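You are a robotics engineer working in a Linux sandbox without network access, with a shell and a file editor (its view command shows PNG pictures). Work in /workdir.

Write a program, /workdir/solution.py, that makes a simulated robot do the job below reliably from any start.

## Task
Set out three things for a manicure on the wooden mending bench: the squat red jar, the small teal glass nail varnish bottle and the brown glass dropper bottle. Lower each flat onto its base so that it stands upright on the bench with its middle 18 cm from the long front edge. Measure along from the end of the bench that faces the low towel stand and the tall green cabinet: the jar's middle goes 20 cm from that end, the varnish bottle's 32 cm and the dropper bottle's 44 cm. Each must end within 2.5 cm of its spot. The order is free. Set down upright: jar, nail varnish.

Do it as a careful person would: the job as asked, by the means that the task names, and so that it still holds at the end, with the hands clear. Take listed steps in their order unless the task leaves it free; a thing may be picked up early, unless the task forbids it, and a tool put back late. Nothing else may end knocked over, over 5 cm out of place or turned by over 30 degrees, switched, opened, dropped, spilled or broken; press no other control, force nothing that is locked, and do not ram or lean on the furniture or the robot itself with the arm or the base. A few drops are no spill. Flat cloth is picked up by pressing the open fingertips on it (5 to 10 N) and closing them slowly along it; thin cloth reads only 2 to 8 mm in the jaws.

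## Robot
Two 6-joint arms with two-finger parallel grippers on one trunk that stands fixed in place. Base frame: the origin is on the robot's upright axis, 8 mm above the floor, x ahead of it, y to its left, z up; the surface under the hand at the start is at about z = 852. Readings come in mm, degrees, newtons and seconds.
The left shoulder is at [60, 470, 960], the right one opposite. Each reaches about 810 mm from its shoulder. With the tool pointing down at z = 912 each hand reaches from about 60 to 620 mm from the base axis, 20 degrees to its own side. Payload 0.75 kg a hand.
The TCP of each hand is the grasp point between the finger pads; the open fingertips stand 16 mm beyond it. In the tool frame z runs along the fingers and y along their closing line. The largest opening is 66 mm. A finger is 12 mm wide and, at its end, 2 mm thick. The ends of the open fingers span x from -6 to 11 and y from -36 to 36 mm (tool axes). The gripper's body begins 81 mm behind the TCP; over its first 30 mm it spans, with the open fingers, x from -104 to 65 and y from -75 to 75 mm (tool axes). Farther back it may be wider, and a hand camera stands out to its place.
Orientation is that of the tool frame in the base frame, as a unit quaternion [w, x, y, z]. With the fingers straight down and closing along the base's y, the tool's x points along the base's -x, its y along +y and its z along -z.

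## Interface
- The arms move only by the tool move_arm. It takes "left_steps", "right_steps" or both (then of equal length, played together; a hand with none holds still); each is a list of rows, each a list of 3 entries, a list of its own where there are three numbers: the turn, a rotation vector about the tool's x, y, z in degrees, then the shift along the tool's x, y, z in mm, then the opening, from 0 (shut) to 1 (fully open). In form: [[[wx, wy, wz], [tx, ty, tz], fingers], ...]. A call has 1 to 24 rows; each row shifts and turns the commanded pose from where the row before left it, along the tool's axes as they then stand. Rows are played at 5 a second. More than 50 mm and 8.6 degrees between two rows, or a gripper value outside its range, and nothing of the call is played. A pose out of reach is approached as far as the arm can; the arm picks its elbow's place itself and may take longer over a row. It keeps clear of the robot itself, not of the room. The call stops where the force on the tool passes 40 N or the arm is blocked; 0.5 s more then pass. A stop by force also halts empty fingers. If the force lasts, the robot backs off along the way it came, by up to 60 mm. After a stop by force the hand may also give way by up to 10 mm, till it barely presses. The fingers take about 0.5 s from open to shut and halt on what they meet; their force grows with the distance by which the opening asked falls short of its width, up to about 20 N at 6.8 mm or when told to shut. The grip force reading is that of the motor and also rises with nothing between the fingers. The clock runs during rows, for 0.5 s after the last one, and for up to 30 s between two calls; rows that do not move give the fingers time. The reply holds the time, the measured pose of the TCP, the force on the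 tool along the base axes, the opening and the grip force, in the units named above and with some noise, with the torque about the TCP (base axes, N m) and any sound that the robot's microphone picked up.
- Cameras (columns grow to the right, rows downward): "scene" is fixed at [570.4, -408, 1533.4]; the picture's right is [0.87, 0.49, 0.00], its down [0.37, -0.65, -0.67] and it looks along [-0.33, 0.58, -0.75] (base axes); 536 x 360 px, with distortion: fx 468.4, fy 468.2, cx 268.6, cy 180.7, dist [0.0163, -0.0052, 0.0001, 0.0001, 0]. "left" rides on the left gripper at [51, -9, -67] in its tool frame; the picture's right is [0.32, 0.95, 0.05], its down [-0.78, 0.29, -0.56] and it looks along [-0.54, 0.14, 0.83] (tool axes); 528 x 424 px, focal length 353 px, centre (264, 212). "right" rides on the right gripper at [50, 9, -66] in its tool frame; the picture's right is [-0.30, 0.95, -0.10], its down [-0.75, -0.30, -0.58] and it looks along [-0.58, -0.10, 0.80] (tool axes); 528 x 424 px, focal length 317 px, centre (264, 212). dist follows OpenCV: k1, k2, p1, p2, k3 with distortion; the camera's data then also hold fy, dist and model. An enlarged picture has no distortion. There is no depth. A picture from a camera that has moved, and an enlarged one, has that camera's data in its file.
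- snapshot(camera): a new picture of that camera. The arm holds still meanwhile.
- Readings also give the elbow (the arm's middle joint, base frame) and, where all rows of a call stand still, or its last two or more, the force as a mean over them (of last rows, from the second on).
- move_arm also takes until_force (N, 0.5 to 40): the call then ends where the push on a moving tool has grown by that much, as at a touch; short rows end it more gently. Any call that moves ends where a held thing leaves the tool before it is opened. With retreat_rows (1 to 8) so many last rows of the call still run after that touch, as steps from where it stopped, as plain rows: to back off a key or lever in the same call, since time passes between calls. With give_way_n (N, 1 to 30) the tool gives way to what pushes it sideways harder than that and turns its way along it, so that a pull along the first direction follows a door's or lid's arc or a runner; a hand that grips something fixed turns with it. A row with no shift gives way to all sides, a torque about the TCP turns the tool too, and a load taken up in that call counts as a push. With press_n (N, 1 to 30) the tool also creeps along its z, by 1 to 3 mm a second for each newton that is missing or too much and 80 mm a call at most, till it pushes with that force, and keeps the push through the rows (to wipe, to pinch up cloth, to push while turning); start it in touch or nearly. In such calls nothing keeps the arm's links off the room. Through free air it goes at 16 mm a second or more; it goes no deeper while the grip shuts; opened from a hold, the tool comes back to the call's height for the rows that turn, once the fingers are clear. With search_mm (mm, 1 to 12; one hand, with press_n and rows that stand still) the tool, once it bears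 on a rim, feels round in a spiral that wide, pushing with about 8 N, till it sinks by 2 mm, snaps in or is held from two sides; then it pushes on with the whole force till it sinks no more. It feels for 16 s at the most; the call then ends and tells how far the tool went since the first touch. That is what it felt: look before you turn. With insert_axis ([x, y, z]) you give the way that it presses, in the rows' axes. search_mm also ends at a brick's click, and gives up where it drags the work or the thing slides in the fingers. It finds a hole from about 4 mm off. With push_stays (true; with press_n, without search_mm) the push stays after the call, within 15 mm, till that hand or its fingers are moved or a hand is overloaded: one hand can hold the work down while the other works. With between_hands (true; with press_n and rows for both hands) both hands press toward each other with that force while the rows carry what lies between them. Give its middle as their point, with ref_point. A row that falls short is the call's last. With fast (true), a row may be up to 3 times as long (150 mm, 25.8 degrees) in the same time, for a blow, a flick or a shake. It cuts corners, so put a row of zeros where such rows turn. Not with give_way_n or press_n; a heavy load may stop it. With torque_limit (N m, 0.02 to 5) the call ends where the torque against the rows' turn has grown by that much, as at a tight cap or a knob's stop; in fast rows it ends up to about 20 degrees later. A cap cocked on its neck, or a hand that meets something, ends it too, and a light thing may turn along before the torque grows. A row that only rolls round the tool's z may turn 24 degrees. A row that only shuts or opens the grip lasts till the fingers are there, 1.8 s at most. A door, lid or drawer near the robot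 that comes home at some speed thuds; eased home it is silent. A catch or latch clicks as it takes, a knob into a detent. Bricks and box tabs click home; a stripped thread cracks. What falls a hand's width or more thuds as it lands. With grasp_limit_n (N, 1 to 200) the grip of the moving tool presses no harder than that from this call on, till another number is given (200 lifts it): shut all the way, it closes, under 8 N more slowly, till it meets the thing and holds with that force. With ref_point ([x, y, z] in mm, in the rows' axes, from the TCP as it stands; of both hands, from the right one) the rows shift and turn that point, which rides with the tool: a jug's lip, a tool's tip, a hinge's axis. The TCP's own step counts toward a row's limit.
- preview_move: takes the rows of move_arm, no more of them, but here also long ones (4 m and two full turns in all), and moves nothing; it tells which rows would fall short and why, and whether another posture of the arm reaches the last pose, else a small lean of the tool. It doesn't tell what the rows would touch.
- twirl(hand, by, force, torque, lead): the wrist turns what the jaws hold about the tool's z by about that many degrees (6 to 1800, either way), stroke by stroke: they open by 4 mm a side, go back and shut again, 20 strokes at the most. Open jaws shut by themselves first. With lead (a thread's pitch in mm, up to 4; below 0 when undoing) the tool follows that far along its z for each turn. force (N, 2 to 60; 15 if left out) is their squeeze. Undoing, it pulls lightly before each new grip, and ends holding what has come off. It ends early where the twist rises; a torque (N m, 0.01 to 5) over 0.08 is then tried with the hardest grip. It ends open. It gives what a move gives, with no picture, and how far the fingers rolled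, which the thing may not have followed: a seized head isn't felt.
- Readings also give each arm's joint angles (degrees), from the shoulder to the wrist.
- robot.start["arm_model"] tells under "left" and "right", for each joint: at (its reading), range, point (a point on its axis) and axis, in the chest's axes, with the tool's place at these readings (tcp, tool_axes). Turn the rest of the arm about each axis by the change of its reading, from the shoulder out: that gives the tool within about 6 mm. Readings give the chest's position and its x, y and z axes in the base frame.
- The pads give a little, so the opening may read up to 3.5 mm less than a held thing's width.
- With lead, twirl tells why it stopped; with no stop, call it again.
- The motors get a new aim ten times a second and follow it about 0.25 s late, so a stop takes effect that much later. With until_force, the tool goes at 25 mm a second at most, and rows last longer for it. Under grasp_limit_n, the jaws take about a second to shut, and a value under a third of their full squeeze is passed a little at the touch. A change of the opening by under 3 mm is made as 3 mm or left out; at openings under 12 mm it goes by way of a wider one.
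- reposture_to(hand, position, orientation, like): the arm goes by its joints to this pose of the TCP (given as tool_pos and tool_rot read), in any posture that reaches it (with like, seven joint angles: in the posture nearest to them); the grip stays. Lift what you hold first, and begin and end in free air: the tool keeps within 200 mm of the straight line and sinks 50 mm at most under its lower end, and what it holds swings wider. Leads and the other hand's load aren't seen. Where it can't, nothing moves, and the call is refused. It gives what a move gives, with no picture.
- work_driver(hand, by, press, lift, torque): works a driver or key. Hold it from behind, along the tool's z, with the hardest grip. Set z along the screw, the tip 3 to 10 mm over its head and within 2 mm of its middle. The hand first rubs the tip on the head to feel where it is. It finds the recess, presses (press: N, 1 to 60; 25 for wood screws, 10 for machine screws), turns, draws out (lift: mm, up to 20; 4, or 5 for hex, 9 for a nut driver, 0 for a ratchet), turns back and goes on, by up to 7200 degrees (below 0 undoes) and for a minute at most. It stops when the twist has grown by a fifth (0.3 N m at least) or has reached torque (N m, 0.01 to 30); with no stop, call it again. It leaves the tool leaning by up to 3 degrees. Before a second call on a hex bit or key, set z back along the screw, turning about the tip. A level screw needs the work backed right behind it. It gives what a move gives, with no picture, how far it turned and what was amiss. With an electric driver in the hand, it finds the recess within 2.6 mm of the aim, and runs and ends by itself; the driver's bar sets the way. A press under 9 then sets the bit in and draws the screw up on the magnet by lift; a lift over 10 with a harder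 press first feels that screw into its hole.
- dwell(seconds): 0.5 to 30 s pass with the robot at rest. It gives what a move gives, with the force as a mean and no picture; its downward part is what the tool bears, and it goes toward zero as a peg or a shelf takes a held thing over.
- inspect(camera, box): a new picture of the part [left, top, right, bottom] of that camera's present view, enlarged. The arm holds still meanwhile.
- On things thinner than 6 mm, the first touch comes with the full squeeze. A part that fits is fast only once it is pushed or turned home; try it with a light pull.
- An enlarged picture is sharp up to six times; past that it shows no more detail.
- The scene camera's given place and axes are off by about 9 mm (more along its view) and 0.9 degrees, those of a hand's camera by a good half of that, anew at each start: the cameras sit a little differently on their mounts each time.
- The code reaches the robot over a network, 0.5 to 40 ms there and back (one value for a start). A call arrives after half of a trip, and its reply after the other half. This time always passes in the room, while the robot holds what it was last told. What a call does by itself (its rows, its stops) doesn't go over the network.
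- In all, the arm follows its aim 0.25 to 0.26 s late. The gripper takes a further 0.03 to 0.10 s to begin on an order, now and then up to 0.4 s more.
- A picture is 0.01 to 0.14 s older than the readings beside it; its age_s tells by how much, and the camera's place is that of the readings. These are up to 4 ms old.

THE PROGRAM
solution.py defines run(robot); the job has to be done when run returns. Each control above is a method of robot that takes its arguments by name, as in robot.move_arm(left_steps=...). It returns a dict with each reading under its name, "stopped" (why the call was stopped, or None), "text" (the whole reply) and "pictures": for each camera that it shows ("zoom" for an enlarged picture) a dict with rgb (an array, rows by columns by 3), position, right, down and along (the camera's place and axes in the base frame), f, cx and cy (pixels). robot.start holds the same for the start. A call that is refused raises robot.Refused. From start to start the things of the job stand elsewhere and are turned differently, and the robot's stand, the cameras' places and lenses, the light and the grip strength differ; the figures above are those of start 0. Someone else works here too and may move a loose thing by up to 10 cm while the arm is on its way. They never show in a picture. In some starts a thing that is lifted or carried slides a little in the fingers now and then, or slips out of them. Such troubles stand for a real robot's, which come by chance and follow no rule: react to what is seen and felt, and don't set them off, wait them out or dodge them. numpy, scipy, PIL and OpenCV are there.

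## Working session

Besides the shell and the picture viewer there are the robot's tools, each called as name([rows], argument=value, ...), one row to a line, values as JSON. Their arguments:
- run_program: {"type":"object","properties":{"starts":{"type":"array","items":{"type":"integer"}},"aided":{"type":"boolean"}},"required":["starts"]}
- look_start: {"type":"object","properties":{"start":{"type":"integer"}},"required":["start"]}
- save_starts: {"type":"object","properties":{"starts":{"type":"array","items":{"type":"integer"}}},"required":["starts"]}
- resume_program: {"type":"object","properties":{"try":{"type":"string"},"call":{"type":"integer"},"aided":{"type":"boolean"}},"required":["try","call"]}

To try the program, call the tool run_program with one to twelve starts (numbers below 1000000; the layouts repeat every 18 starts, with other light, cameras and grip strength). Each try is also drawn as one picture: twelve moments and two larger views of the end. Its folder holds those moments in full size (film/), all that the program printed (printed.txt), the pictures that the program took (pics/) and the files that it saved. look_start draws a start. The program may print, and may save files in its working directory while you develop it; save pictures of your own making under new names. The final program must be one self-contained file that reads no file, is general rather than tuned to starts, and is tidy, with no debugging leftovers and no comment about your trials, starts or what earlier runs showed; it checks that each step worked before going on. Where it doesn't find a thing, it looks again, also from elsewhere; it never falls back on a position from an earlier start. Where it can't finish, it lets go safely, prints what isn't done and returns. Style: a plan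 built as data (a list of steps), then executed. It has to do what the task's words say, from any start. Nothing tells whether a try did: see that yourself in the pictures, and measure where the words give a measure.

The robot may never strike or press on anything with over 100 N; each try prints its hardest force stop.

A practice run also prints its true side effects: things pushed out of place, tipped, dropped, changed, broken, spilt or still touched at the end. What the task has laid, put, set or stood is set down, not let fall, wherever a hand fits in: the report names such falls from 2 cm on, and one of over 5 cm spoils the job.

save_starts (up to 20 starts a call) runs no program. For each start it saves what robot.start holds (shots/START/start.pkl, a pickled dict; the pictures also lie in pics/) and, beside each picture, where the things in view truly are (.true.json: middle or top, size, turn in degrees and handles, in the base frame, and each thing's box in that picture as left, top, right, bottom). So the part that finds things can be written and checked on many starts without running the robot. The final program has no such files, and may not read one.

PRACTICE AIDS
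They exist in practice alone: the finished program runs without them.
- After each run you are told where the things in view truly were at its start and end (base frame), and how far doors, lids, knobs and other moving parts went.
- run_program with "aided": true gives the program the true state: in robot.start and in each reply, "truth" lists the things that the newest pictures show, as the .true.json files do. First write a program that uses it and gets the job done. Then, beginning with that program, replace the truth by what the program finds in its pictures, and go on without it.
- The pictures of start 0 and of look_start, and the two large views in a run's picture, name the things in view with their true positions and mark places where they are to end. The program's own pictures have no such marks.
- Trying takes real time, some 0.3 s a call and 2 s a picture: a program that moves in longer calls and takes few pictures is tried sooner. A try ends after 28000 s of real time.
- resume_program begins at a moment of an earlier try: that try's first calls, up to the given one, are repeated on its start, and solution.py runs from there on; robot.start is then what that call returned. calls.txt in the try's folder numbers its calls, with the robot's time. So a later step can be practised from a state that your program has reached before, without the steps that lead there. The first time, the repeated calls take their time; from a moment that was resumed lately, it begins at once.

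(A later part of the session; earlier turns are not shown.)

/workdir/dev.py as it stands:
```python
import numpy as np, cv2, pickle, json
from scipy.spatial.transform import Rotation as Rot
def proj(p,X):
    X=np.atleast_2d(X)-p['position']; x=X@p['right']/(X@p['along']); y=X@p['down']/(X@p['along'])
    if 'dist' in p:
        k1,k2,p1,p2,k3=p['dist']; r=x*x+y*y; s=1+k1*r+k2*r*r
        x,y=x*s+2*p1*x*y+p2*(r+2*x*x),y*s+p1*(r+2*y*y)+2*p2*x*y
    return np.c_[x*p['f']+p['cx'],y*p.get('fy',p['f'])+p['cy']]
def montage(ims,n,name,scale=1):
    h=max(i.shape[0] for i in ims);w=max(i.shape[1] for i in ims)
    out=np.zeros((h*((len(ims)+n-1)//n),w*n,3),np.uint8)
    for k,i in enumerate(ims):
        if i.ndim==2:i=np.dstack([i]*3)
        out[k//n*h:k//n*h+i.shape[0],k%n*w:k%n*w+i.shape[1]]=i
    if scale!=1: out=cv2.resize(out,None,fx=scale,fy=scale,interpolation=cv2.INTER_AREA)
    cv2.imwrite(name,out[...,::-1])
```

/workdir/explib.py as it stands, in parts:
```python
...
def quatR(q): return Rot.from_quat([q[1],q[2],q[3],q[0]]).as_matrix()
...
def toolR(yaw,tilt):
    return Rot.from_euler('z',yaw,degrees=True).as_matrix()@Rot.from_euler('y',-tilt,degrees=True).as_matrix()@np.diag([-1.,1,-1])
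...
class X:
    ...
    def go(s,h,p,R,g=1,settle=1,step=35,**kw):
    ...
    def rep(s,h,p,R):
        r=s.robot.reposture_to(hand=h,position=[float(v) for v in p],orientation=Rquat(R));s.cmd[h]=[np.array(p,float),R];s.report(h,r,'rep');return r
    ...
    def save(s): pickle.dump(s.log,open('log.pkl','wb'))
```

View /workdir/pics/a.png

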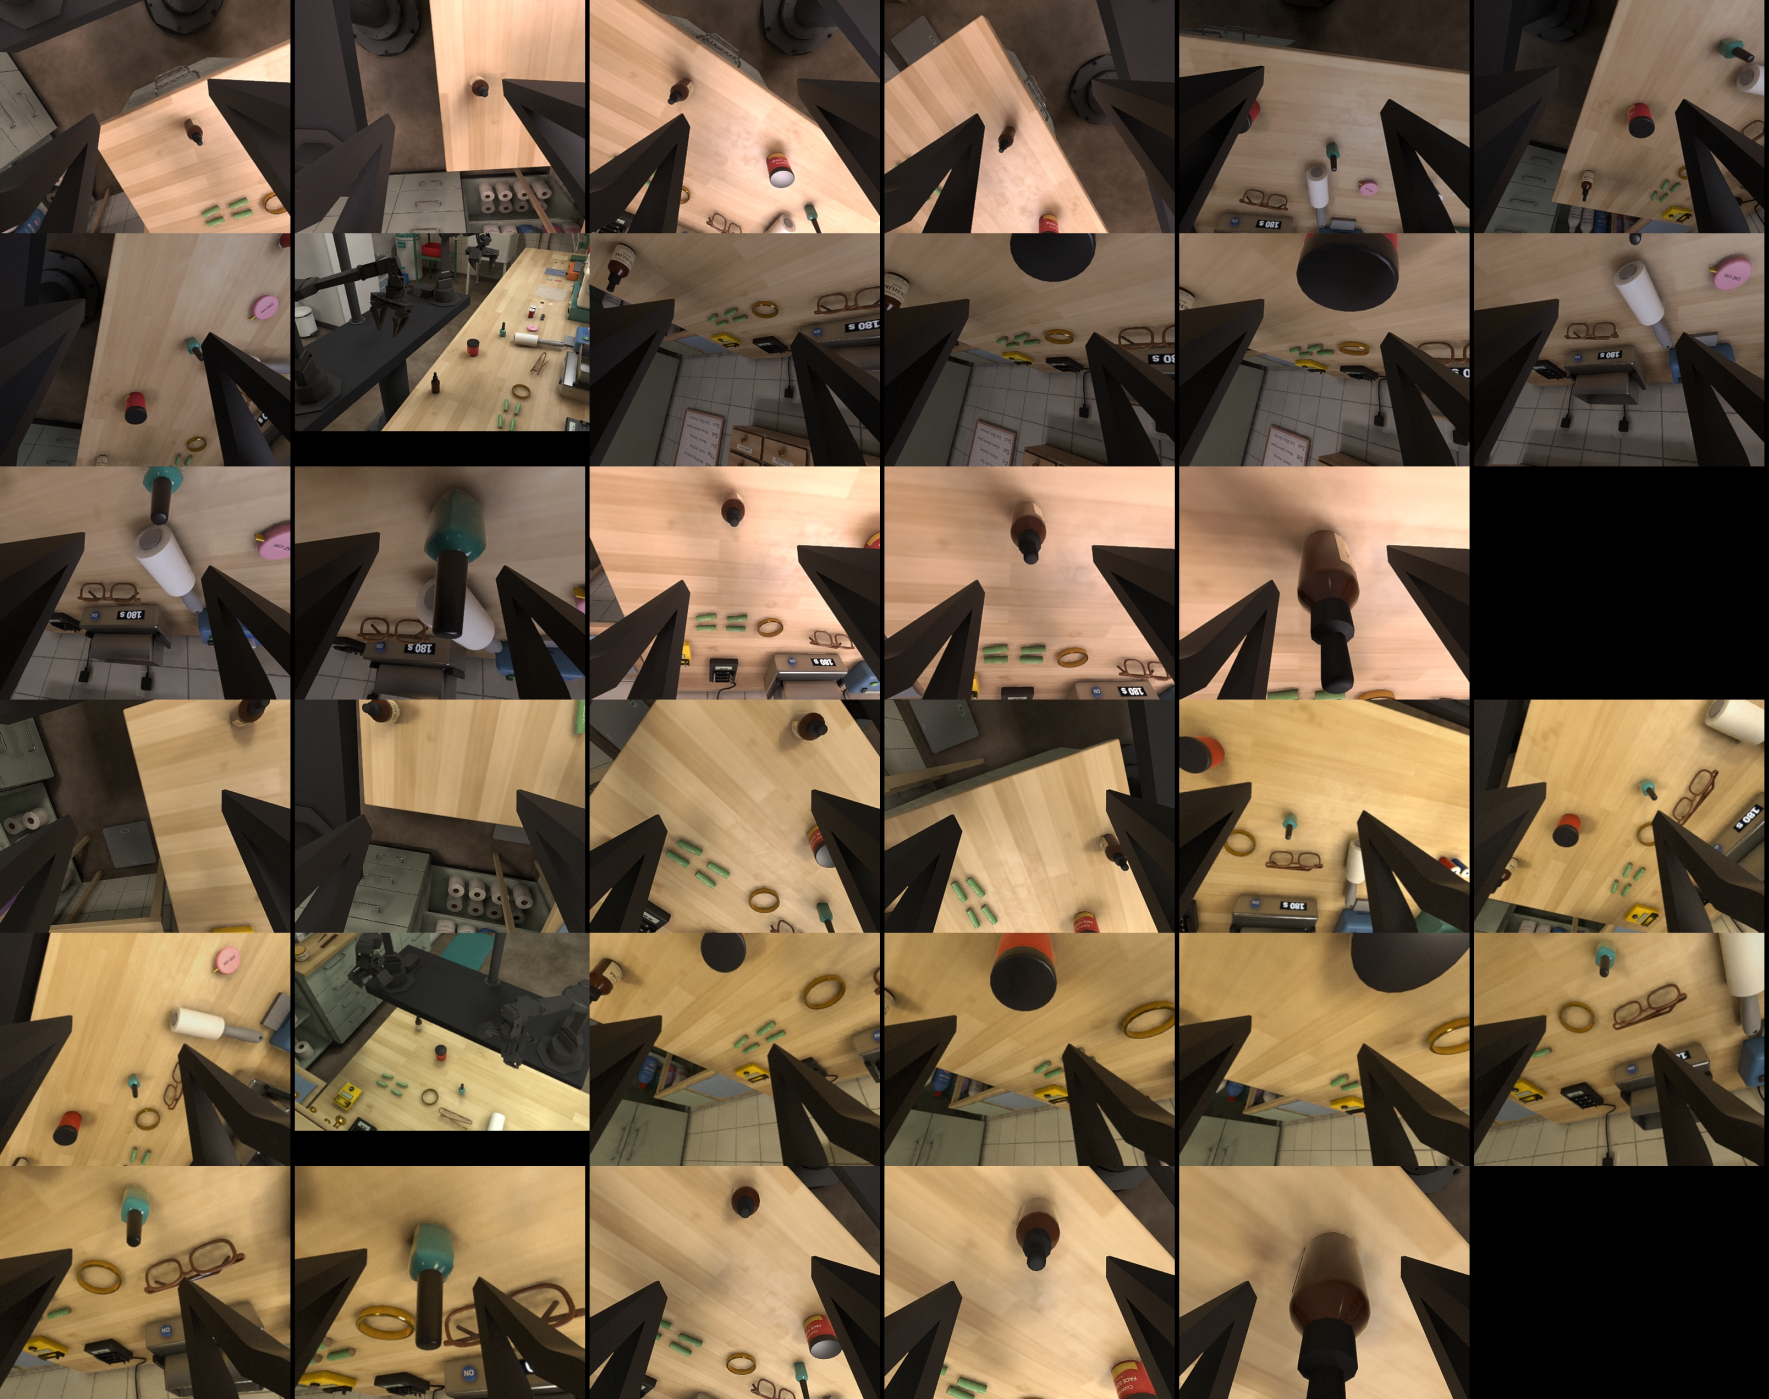

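```bash
cd /workdir; cp explib.py solution.py; cat >> solution.py <<'E'
def run(robot):
    x=X(robot);rng=np.random.default_rng(1);rec=[]
    sc=robot.start['pictures']['scene']
    def zoom(P,w=75):
        Q=np.array(P)-sc['position'];u=np.array([Q@sc['right'],Q@sc['down']])/(Q@sc['along'])*sc['f']+[sc['cx'],sc['cy']]
        u=np.clip(u,[w*1.5,w],[536-w*1.5,360-w])
        s=robot.inspect(camera='scene',box=[int(u[0]-w*1.5),int(u[1]-w),int(u[0]+w*1.5),int(u[1]+w)]);x.log.append(('zoom',x.r,s))
    x.rep('left',(350,330,1150),toolR(-40,0))
    for yaw,tilt in((0,0),(30,30),(90,0),(-90,0)):
        R=toolR(yaw,tilt);x.rep('right',(430,-200,1000),R);zoom(np.array([430,-200,1000])-80*R[:,2])
    for h,sg in (('right',-1),('left',1)):
        r,a,z=500,42,1010
        for k in range(45):
            tilt=20
            P=np.array([60+r*np.cos(np.radians(a)),sg*(470-r*np.sin(np.radians(a))),z]);R=toolR(-sg*a,tilt)
            q=x.rep(h,P,R) if k==0 else x.go(h,P,R,settle=0,step=15)
            rec.append((h,P,R,{k:v for k,v in q.items() if k not in('truth','text')}))
            m=rng.random(3)<.6
            r=np.clip(r+m[0]*rng.normal()*30,400,585);a=np.clip(a+m[1]*rng.normal()*2,25,50);z=np.clip(z+m[2]*rng.normal()*15,1000,1040)
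        x.rep(h,(350,330*sg,1150),toolR(-40*sg,0))
    x.save();pickle.dump(rec,open('rec.pkl','wb'))
E
```

```text
(no output)
```

run_program(starts=[13,34])

```text
start 13: the program ran to its end; ended at 95 s after 101 calls; force stops 0; side effects: none; picture: runs/006_start13/film.png
truly, at the start (base frame, mm): face scrub jar middle [317.0, 145.0, 882.0], turned 105.0 degrees; mending bench top [634.0, 774.0, 850.0], turned -96.0 degrees; nail varnish middle [545.0, 213.0, 889.0], turned 178.0 degrees; dropper bottle middle [313.0, -32.0, 896.0], turned -8.0 degrees; folded glasses middle [625.0, 151.0, 871.0], turned -91.0 degrees; battery middle [577.0, -105.0, 857.0], turned -86.0 degrees; battery middle [568.0, -180.0, 857.0], turned -81.0 degrees; bangle middle [581.0, 25.0, 856.0], turned 174.0 degrees; lint roller middle [663.0, 308.0, 876.0], turned -176.0 degrees; battery middle [616.0, -110.0, 857.0], turned -96.0 degrees; battery middle [608.0, -184.0, 857.0], turned -91.0 degrees
truly, at the end (base frame, mm): face scrub jar middle [317.0, 145.0, 882.0], turned 105.0 degrees; mending bench top [634.0, 774.0, 850.0], turned -96.0 degrees; nail varnish middle [545.0, 213.0, 889.0], turned 178.0 degrees; dropper bottle middle [313.0, -32.0, 896.0], turned -8.0 degrees; lint roller middle [663.0, 308.0, 876.0], turned -176.0 degrees; battery middle [568.0, -180.0, 857.0], turned -81.0 degrees; sewing tape measure middle [624.0, 439.0, 858.0], turned -126.0 degrees; battery middle [608.0, -184.0, 857.0], turned -91.0 degrees; folded glasses middle [625.0, 151.0, 871.0], turned -91.0 degrees; battery middle [577.0, -105.0, 857.0], turned -86.0 degrees; battery test button middle [680.0, -278.0, 874.0], slid to -0.0 (shut 0.0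, open 3.0); thread spool middle [611.0, 565.0, 875.0], turned 174.0 degrees; battery middle [616.0, -110.0, 857.0], turned -96.0 degrees
truly, parts that move: battery test button slides from 0 (shut) to 3 (open) mm: -0 at the start, -0 to -0 on the way, -0 at the end; battery tester front contact spring slides from 0 (shut) to 4 (open) mm: -0 at the start, -0 to -0 on the way, -0 at the end; battery charger front contact spring slides from 0 (shut) to 4 (open) mm: -0 at the start, -0 to -0 on the way, -0 at the end; ultrasonic cleaner button slides from 0 (shut) to 3 (open) mm: -0 at the start, -0 to -0 on the way, -0 at the end

start 34: the program ran to its end; ended at 98 s after 101 calls; force stops 0; side effects: none; picture: runs/006_start34/film.png
truly, at the start (base frame, mm): face scrub jar middle [466.0, 39.0, 887.0], turned 62.0 degrees; nail varnish middle [341.0, 223.0, 894.0], turned -79.0 degrees; dropper bottle middle [417.0, -86.0, 902.0], turned 157.0 degrees; folded glasses middle [600.0, 168.0, 877.0], turned -86.0 degrees; lint roller middle [622.0, 328.0, 882.0], turned -171.0 degrees; battery middle [576.0, -91.0, 863.0], turned -81.0 degrees; battery middle [575.0, -166.0, 863.0], turned -76.0 degrees; bangle middle [635.0, 39.0, 862.0], turned 153.0 degrees; battery middle [616.0, -92.0, 863.0], turned -91.0 degrees; sewing tape measure middle [571.0, 454.0, 864.0], turned -121.0 degrees; battery middle [615.0, -167.0, 863.0], turned -86.0 degrees
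truly, at the end (base frame, mm): face scrub jar middle [466.0, 39.0, 887.0], turned 62.0 degrees; nail varnish middle [341.0, 223.0, 894.0], turned -79.0 degrees; dropper bottle middle [417.0, -86.0, 902.0], turned 157.0 degrees; lint roller middle [622.0, 328.0, 882.0], turned -171.0 degrees; sewing tape measure middle [571.0, 454.0, 864.0], turned -121.0 degrees; folded glasses middle [600.0, 168.0, 877.0], turned -86.0 degrees; battery middle [575.0, -166.0, 863.0], turned -76.0 degrees; battery middle [615.0, -167.0, 863.0], turned -86.0 degrees; battery middle [576.0, -91.0, 863.0], turned -81.0 degrees; battery test button middle [696.0, -253.0, 879.0], slid to -0.0 (shut 0.0, open 3.0); battery middle [616.0, -92.0, 863.0], turned -91.0 degrees
truly, parts that move: battery test button slides from 0 (shut) to 3 (open) mm: -0 at the start, -0 to -0 on the way, -0 at the end; ultrasonic cleaner button slides from 0 (shut) to 3 (open) mm: -0 at the start, -0 to -0 on the way, -0 at the end
```

```bash
cd /workdir; cat > lag.py <<'E'
from dev import *
from explib import quatR
np.set_printoptions(precision=2,suppress=True,linewidth=150)
def jac(m,q):
    R=np.eye(3);t=np.array([0,0,960.]);ax=[];pt=[]
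    for j in (0,1,3,4,5,6):
        a=R@m['axis'][j];p=R@m['point'][j]+t;ax.append(a);pt.append(p)
        Q=Rot.from_rotvec(a*np.radians(q[j]-m['at'][j])).as_matrix();R=Q@R;t=Q@(t-p)+p
    tcp=R@m['tcp']+t
    return np.array([np.r_[np.cross(a,tcp-p),a] for a,p in zip(ax,pt)]).T,tcp,pt
for st in (13,34):
    log=pickle.load(open(f'runs/006_start{st}/log.pkl','rb'));rec=pickle.load(open(f'runs/006_start{st}/rec.pkl','rb'))
    for h in('right','left'):
        m=log[0][2]['arm_model'][h];L=[];Q=[];E=[]
        for hh,P,R,r in rec:
            if hh!=h: continue
            J,tcp,pt=jac(m,r[h+'_joint angles']);E.append(tcp-r[h+'_tool_pos'])
            e=np.r_[P-r[h+'_tool_pos'],Rot.from_matrix(R@quatR(r[h+'_tool_rot']).T).as_rotvec()]
            L.append(np.degrees(np.linalg.solve(J,e)));Q.append(np.delete(r[h+'_joint angles'],2))
        L=np.array(L)[1:];dq=np.diff(Q,axis=0)
        print(st,h,'fk err',np.abs(E).max(0))
        for s in(1,-1): print('  ',s,np.array([L[s*dq[:,j]>.25,j].mean() for j in range(6)]),np.array([L[s*dq[:,j]>.25,j].std() for j in range(6)]))
log=pickle.load(open(f'runs/006_start13/log.pkl','rb'));ims=[]
for c,r,s in log[1:]:
    p=s['pictures']['zoom'];im=cv2.resize((255*(p['rgb']/255)**.55).astype(np.uint8),None,fx=1.5,fy=1.5);R=quatR(r['right_tool_rot']);t=np.array(r['right_tool_pos'])
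    def ln(*pts,c=(0,255,0)): cv2.polylines(im,[(proj(p,np.array(pts)@R.T+t)*1.5).astype(np.int32)],True,c)
    ln((-104,-75,-81),(65,-75,-81),(65,75,-81),(-104,75,-81));ln((0,-33,16),(0,33,16),c=(255,0,0));ln((50,9,-66),(0,0,-66),c=(0,255,255));ln((0,0,16),(0,0,-200),c=(255,255,0))
    ims.append(im)
montage(ims,2,'pics/a.png')
E
python3 lag.py 2>&1 | grep -v -i warn
```

```text
  for s in(1,-1): print('  ',s,np.array([L[s*dq[:,j]>.25,j].mean() for j in range(6)]),np.array([L[s*dq[:,j]>.25,j].std() for j in range(6)]))
  ret = ret.dtype.type(ret / rcount)
  ret = _var(a, axis=axis, dtype=dtype, out=out, ddof=ddof,
  arrmean = um.true_divide(arrmean, div, out=arrmean,
  ret = ret.dtype.type(ret / rcount)
13 right fk err [0.52 0.58 0.75]
   1 [ 0.17 -0.16  0.31 -0.19 -0.06 -0.12] [0.09 0.28 0.46 0.   0.3  0.09]
   -1 [-0.2  -2.44 -0.79  0.21 -0.43  0.13] [0.12 0.31 0.45 0.07 0.27 0.17]
13 left fk err [0.6  0.57 0.75]
   1 [ 0.11 -0.25  0.29   nan  0.11 -0.18] [0.11 0.25 0.39  nan 0.29 0.12]
   -1 [-0.1  -2.49 -0.77   nan -0.34  0.05] [0.08 0.27 0.43  nan 0.27 0.09]
34 right fk err [0.52 0.6  0.73]
   1 [ 0.21 -0.14  0.18 -0.08  0.26 -0.36] [0.13 0.19 0.15 0.12 0.22 0.  ]
   -1 [-0.16 -2.45 -1.1   0.37 -0.28  0.21] [0.13 0.24 0.3  0.   0.16 0.  ]
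34 left fk err [0.48 0.53 0.82]
   1 [ 0.16 -0.09  0.16 -0.28  0.3  -0.02] [0.12 0.18 0.36 0.   0.22 0.08]
   -1 [-0.14 -2.57 -0.99   nan -0.27  0.09] [0.08 0.24 0.29  nan 0.32 0.  ]
```

View /workdir/pics/a.png

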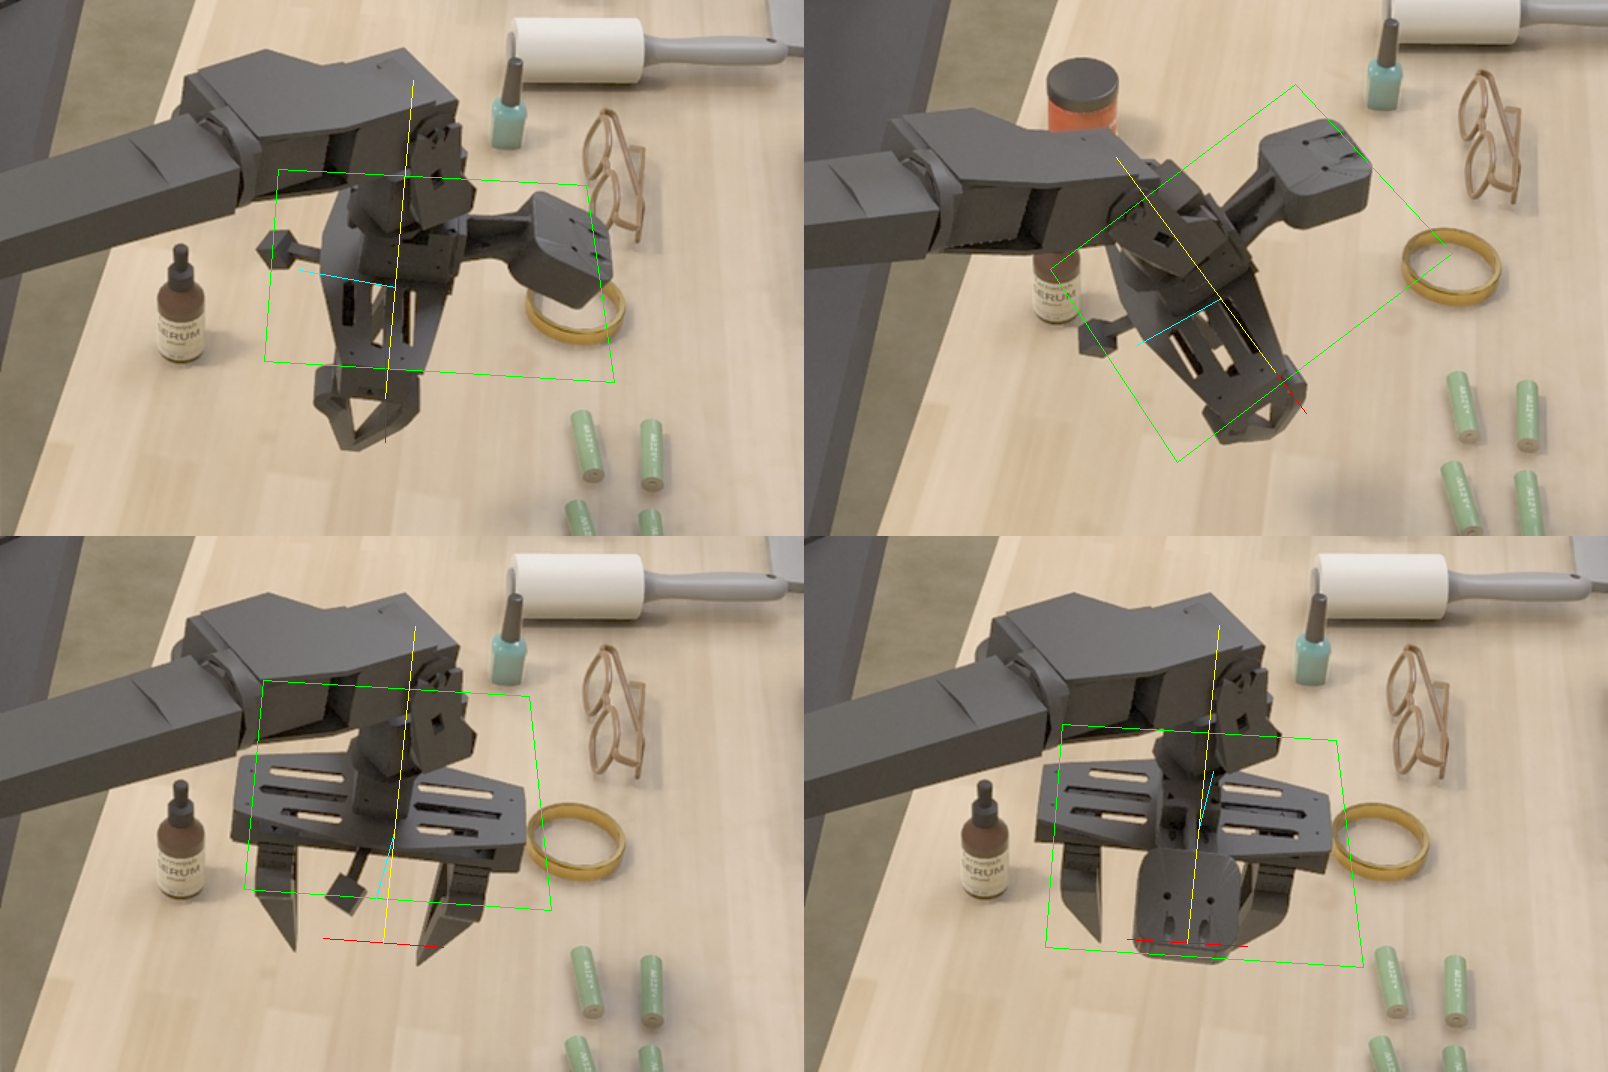

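```bash
cd /workdir; cat > fing.py <<'E'
from dev import *
from explib import quatR
np.set_printoptions(precision=2,suppress=True,linewidth=150)
ims=[];res={}
for st in (0,1,3,4,5,6,8,11,13,15):
    log=pickle.load(open(f'runs/005_start{st}/log.pkl','rb'))+pickle.load(open(f'runs/003_start{st}/log.pkl','rb'))
    for h in('left','right'):
        V=[(r,s['pictures'][h]) for c,r,s in log if c==h]
        im=np.percentile([p['rgb'] for r,p in V],85,axis=0).astype(np.uint8)
        r,p=V[0];R=quatR(r[h+'_tool_rot']);t=np.array(r[h+'_tool_pos'])
        for sg in(-1,1):
            g=np.mgrid[-40:35:.25,-35:35:.25]
            X=np.c_[g[1].ravel(),np.full(g[0].size,sg*33),g[0].ravel()]
            u=proj(p,X@R.T+t).astype(np.float32).reshape(*g[0].shape,2)-.5
            w=cv2.remap(im,u,None,cv2.INTER_LINEAR,borderValue=(0,0,255))
            if st in(0,1,3):ims.append(w)
            G=w[...,0].astype(float);th=(np.percentile(G[260:],60)+np.median(G[120:160,130:150]))/2;m=(G<th)
            def cross(z,side):
                row=m[int((z+40)*4)];i=140
                while 0<i<279 and row[i]: i+=side
                return (i-side*.5)/4-35
            xs=(cross(3,1)+cross(3,-1))/2;col=m[:,int((xs+35)*4)];i=170
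            while col[i]:i+=1
            tip=(i-.5)/4-40
            res.setdefault((h,sg),[]).append([tip]+[cross(tip-d,s) for s in(1,-1) for d in(2,12,22,36)])
for k,v in res.items(): print(k,np.median(v,0),np.std(v,0))
montage(ims,6,'pics/a.png',.8)
E
python3 fing.py
```

```text
Traceback (most recent call last):
  File "/workdir/fing.py", line 23, in <module>
    while col[i]:i+=1
          ~~~^^^
IndexError: index 300 is out of bounds for axis 0 with size 300
```

View /workdir/pics/a.png

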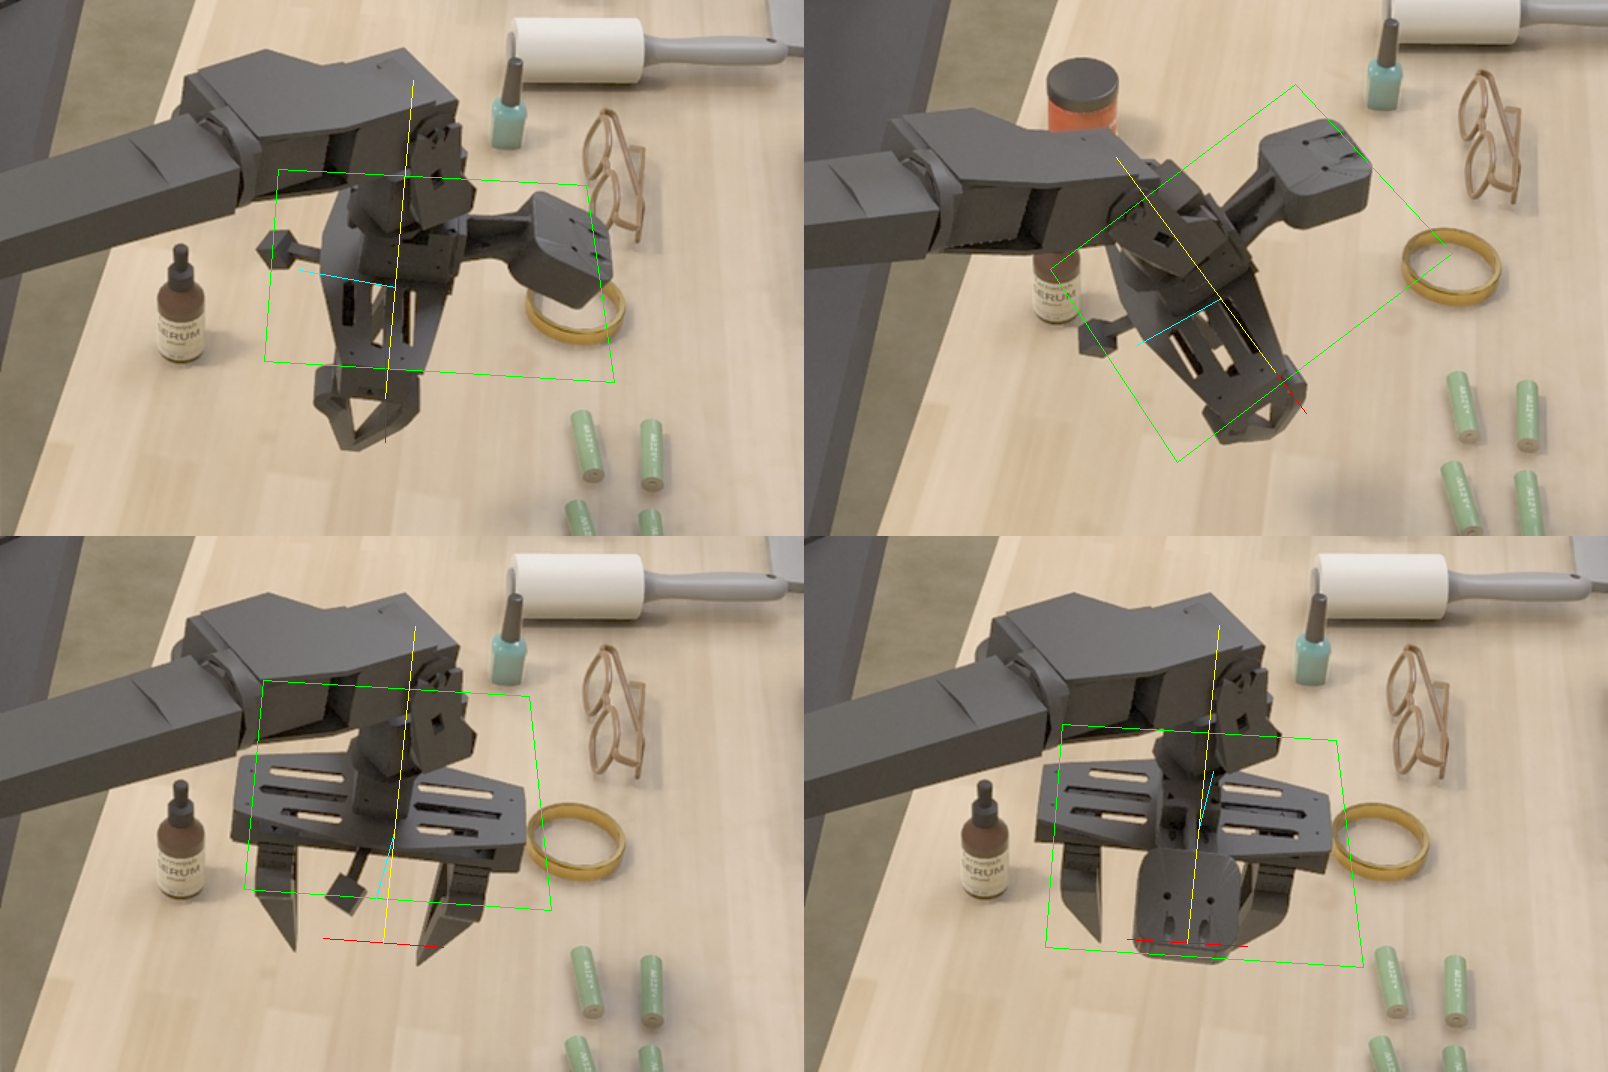

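```bash
cd /workdir; python3 - <<'E'
s=open('fing.py').read()
s=s[:s.index("            G=w")]+'''
montage(ims,6,'pics/a.png',.8)
'''
s=s.replace("            if st in(0,1,3)","            w[::40,:,1]=160;w[:,20::40,1]=160;w[160,:,0]=255;w[:,140,0]=255\n            if st in(0,1,3)")
open('fing.py','w').write(s)
E
python3 fing.py
```

```text
(no output)
```

View /workdir/pics/a.png

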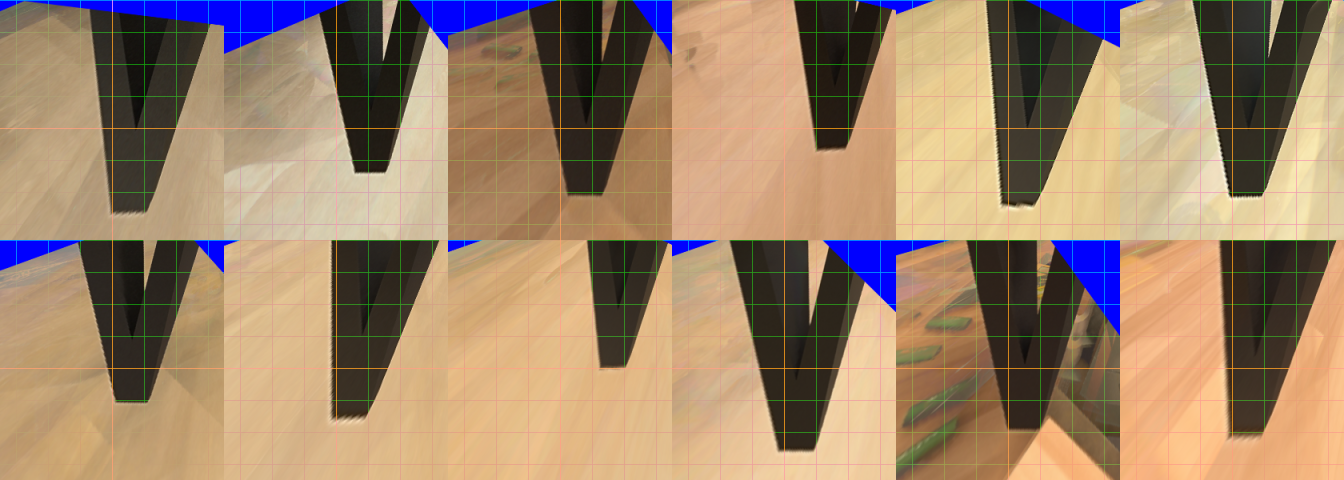

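```bash
cd /workdir; cat > fing.py <<'E'
from dev import *
from explib import quatR
from scipy.optimize import least_squares
np.set_printoptions(precision=2,suppress=True,linewidth=150)
D=[]
for st in (0,1,3,4,5,6,8,11,13,15):
    log=pickle.load(open(f'runs/005_start{st}/log.pkl','rb'))+pickle.load(open(f'runs/003_start{st}/log.pkl','rb'))
    for h in('left','right'):
        V=[(r,s['pictures'][h]) for c,r,s in log if c==h]
        im=np.percentile([p['rgb'][...,0] for r,p in V],85,axis=0).astype(np.uint8)
        r,p=V[0];R=quatR(r[h+'_tool_rot']);t=np.array(r[h+'_tool_pos'])
        cam=dict(p,position=R.T@(p['position']-t),**{k:R.T@p[k] for k in('right','down','along')})
        th,m=cv2.threshold(im,0,1,cv2.THRESH_BINARY_INV+cv2.THRESH_OTSU);m=cv2.morphologyEx(m,cv2.MORPH_OPEN,np.ones((3,3)))
        n,lab=cv2.connectedComponents(m);F={}
        for sg in(-1,1):
            u=proj(cam,[3,sg*33,-8])[0].astype(int);l=np.bincount(lab[u[1]-15:u[1]+15,u[0]-15:u[0]+15].ravel(),minlength=2)[1:].argmax()+1
            c=max(cv2.findContours(cv2.resize((lab==l).astype(np.uint8),None,fx=4,fy=4,interpolation=cv2.INTER_NEAREST),cv2.RETR_EXTERNAL,cv2.CHAIN_APPROX_NONE)[0],key=len)[:,0]
            c=(c+.5)/4;d=proj(cam,[3,sg*33,16])[0]-proj(cam,[3,sg*33,-8])[0];tip=c[(c@d).argmax()]
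            F[sg]=c[(np.linalg.norm(c-tip,axis=1)<105)&(c[:,0]>3)&(c[:,0]<525)][::14]
        D.append((st,h,cam,F))
def model(g,sg):
    g=g[:6] if sg<0 else g[6:12]
    return np.array([[g[0],sg*(33+g[4]),-30],[g[1],sg*(33+g[5]),16],[g[1],sg*33,16],[g[2],sg*33,16],[g[3],sg*33,-30]])
def dist(P,L):
    o=[]
    for a,b in zip(L,L[1:]):
        s=np.clip((P-a)@(b-a)/((b-a)@(b-a)+1e-9),0,1);e=P-a-s[:,None]*(b-a);o.append(np.linalg.norm(e,axis=1)*np.sign(e[:,0]*(b-a)[1]-e[:,1]*(b-a)[0]))
    o=np.array(o);return o[np.abs(o).argmin(0),np.arange(len(P))]
def f(x,split=False):
    out=[]
    for k,(st,h,cam,F) in enumerate(D):
        m=x[12+6*k:18+6*k];Q=Rot.from_rotvec(m[3:],degrees=True).as_matrix()
        c=dict(cam,position=cam['position']+m[:3],**{k:Q@cam[k] for k in('right','down','along')})
        out.append(np.r_[np.concatenate([dist(F[sg],proj(c,model(x,sg))) for sg in(-1,1)]),m[:3]/3,m[3:]/.3])
    return out if split else np.r_[np.concatenate(out),(x[:12]-x0[:12])/5,(x[:6]-x[6:12])*SYM]
x0=np.r_[[18,6,-4,-12,8,2]*2,np.zeros(6*len(D))]
for SYM in(0,10):
    x=least_squares(f,x0,max_nfev=30).x;x=least_squares(f,x,loss='soft_l1',max_nfev=30).x
    print(x[:12]);M=x[12:].reshape(-1,6);print(M[::2].mean(0),M[1::2].mean(0),M.std(0),np.abs(M).max(0));print(np.array([r.std() for r in f(x,1)]))
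print(np.array([c['position'] for _,_,c,_ in D])[:4])
E
python3 fing.py
```

```text
[20.89 10.59 -1.92 -9.16 12.31 -5.46 20.39  7.65 -2.22 -9.79 12.48  1.48]
[-0.32  1.36  0.21  0.94 -0.36  0.23] [-2.48 -5.35 -0.81 -2.06 -0.   -3.27] [5.86 7.96 4.05 2.18 0.59 7.05] [23.33 33.68  8.48  8.26  1.33 32.12]
[ 0.73  0.59  0.45  0.77  4.21 10.95  0.46  0.64  0.53  0.5   0.46  0.53  0.45  0.68 12.85  1.23  0.42  0.81  0.41  0.51]
[20.56  9.09 -2.01 -9.51 12.81 -1.36 20.52  8.79 -1.92 -9.46 12.8  -1.05]
[-0.39  1.49  0.12  1.03 -0.17  0.15] [-2.49 -5.44 -0.71 -2.02 -0.1  -3.54] [5.92 8.49 4.02 2.33 0.51 7.37] [23.67 36.29  8.44  9.18  1.15 33.78]
[ 0.64  0.48  0.46  0.73  4.18 11.76  0.4   0.52  0.51  0.47  0.44  0.52  0.48  0.67 12.85  1.22  0.4   0.76  0.42  0.47]
[[ 49.52  -8.84 -67.93]
 [ 50.12   8.91 -65.48]
 [ 56.43 -10.   -69.54]
 [ 50.28  16.74 -67.45]]
```

```bash
cd /workdir; sed -i 's/^def model/D=[d for k,d in enumerate(D) if k not in(4,5,14,15)]\ndef model/' fing.py; sed -i 's/(x\[:6\]-x\[6:12\])\*SYM\]/(x[:6]-x[6:12])*SYM,(x[[5,11]]-2)*5]/' fing.py; python3 fing.py
```

```text
[ 20.18   7.32  -2.71 -10.24  12.3    1.38  20.09   7.21  -2.72  -9.94  12.46   1.3 ]
[-0.79  2.08  0.52  1.08 -0.16  0.34] [-0.16 -2.52 -1.76 -1.38 -0.15 -0.55] [3.09 2.99 4.06 1.36 0.59 0.73] [6.23 6.21 8.28 2.55 1.6  2.15]
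[0.71 0.55 0.48 0.8  0.35 0.59 0.64 0.48 0.46 0.5  0.51 0.64 0.44 0.9  0.43 0.53]
[ 20.16   7.32  -2.73 -10.11  12.4    1.36  20.11   7.22  -2.7  -10.08  12.38   1.32]
[-0.81  1.9   0.55  1.   -0.16  0.28] [-0.13 -2.73 -1.79 -1.47 -0.15 -0.61] [3.09 3.   4.07 1.36 0.59 0.74] [6.21 6.39 8.29 2.64 1.6  2.23]
[0.69 0.56 0.47 0.82 0.34 0.61 0.61 0.5  0.44 0.5  0.49 0.67 0.42 0.93 0.41 0.56]
[[ 49.52  -8.84 -67.93]
 [ 50.12   8.91 -65.48]
 [ 56.43 -10.   -69.54]
 [ 50.28  16.74 -67.45]]
```

```bash
cd /workdir; python3 - <<'E'
s=open('fing.py').read()
s=s.replace("    g=g[:6] if sg<0 else g[6:12]\n","").replace("[g[3],sg*33,-30]","[g[3],sg*(33+g[6]),-30]").replace("(x[:6]-x[6:12])*SYM,(x[[5,11]]-2)*5","(x[5]-2)*5").replace("[18,6,-4,-12,8,2]*2","[20,7,-3,-10,12,2,0,0,0,0,0,0]").replace("in(0,10):","in(0,):")
open('fing.py','w').write(s)
E
python3 fing.py
```

```text
[ 17.96   8.21  -1.74 -17.02  20.38   1.46   3.89   0.     0.    -0.    -0.    -0.  ]
[-0.24 -0.31  0.75 -0.02  0.   -0.26] [ 0.45 -0.17 -1.33 -0.18 -0.04 -0.07] [3.65 2.45 4.16 0.26 0.2  0.43] [6.8  4.89 8.01 0.75 0.43 1.1 ]
[0.38 0.36 0.35 0.38 0.35 0.44 0.31 0.38 0.36 0.45 0.39 0.38 0.32 0.46 0.34 0.27]
[[ 49.52  -8.84 -67.93]
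 [ 50.12   8.91 -65.48]
 [ 56.43 -10.   -69.54]
 [ 50.28  16.74 -67.45]]
```

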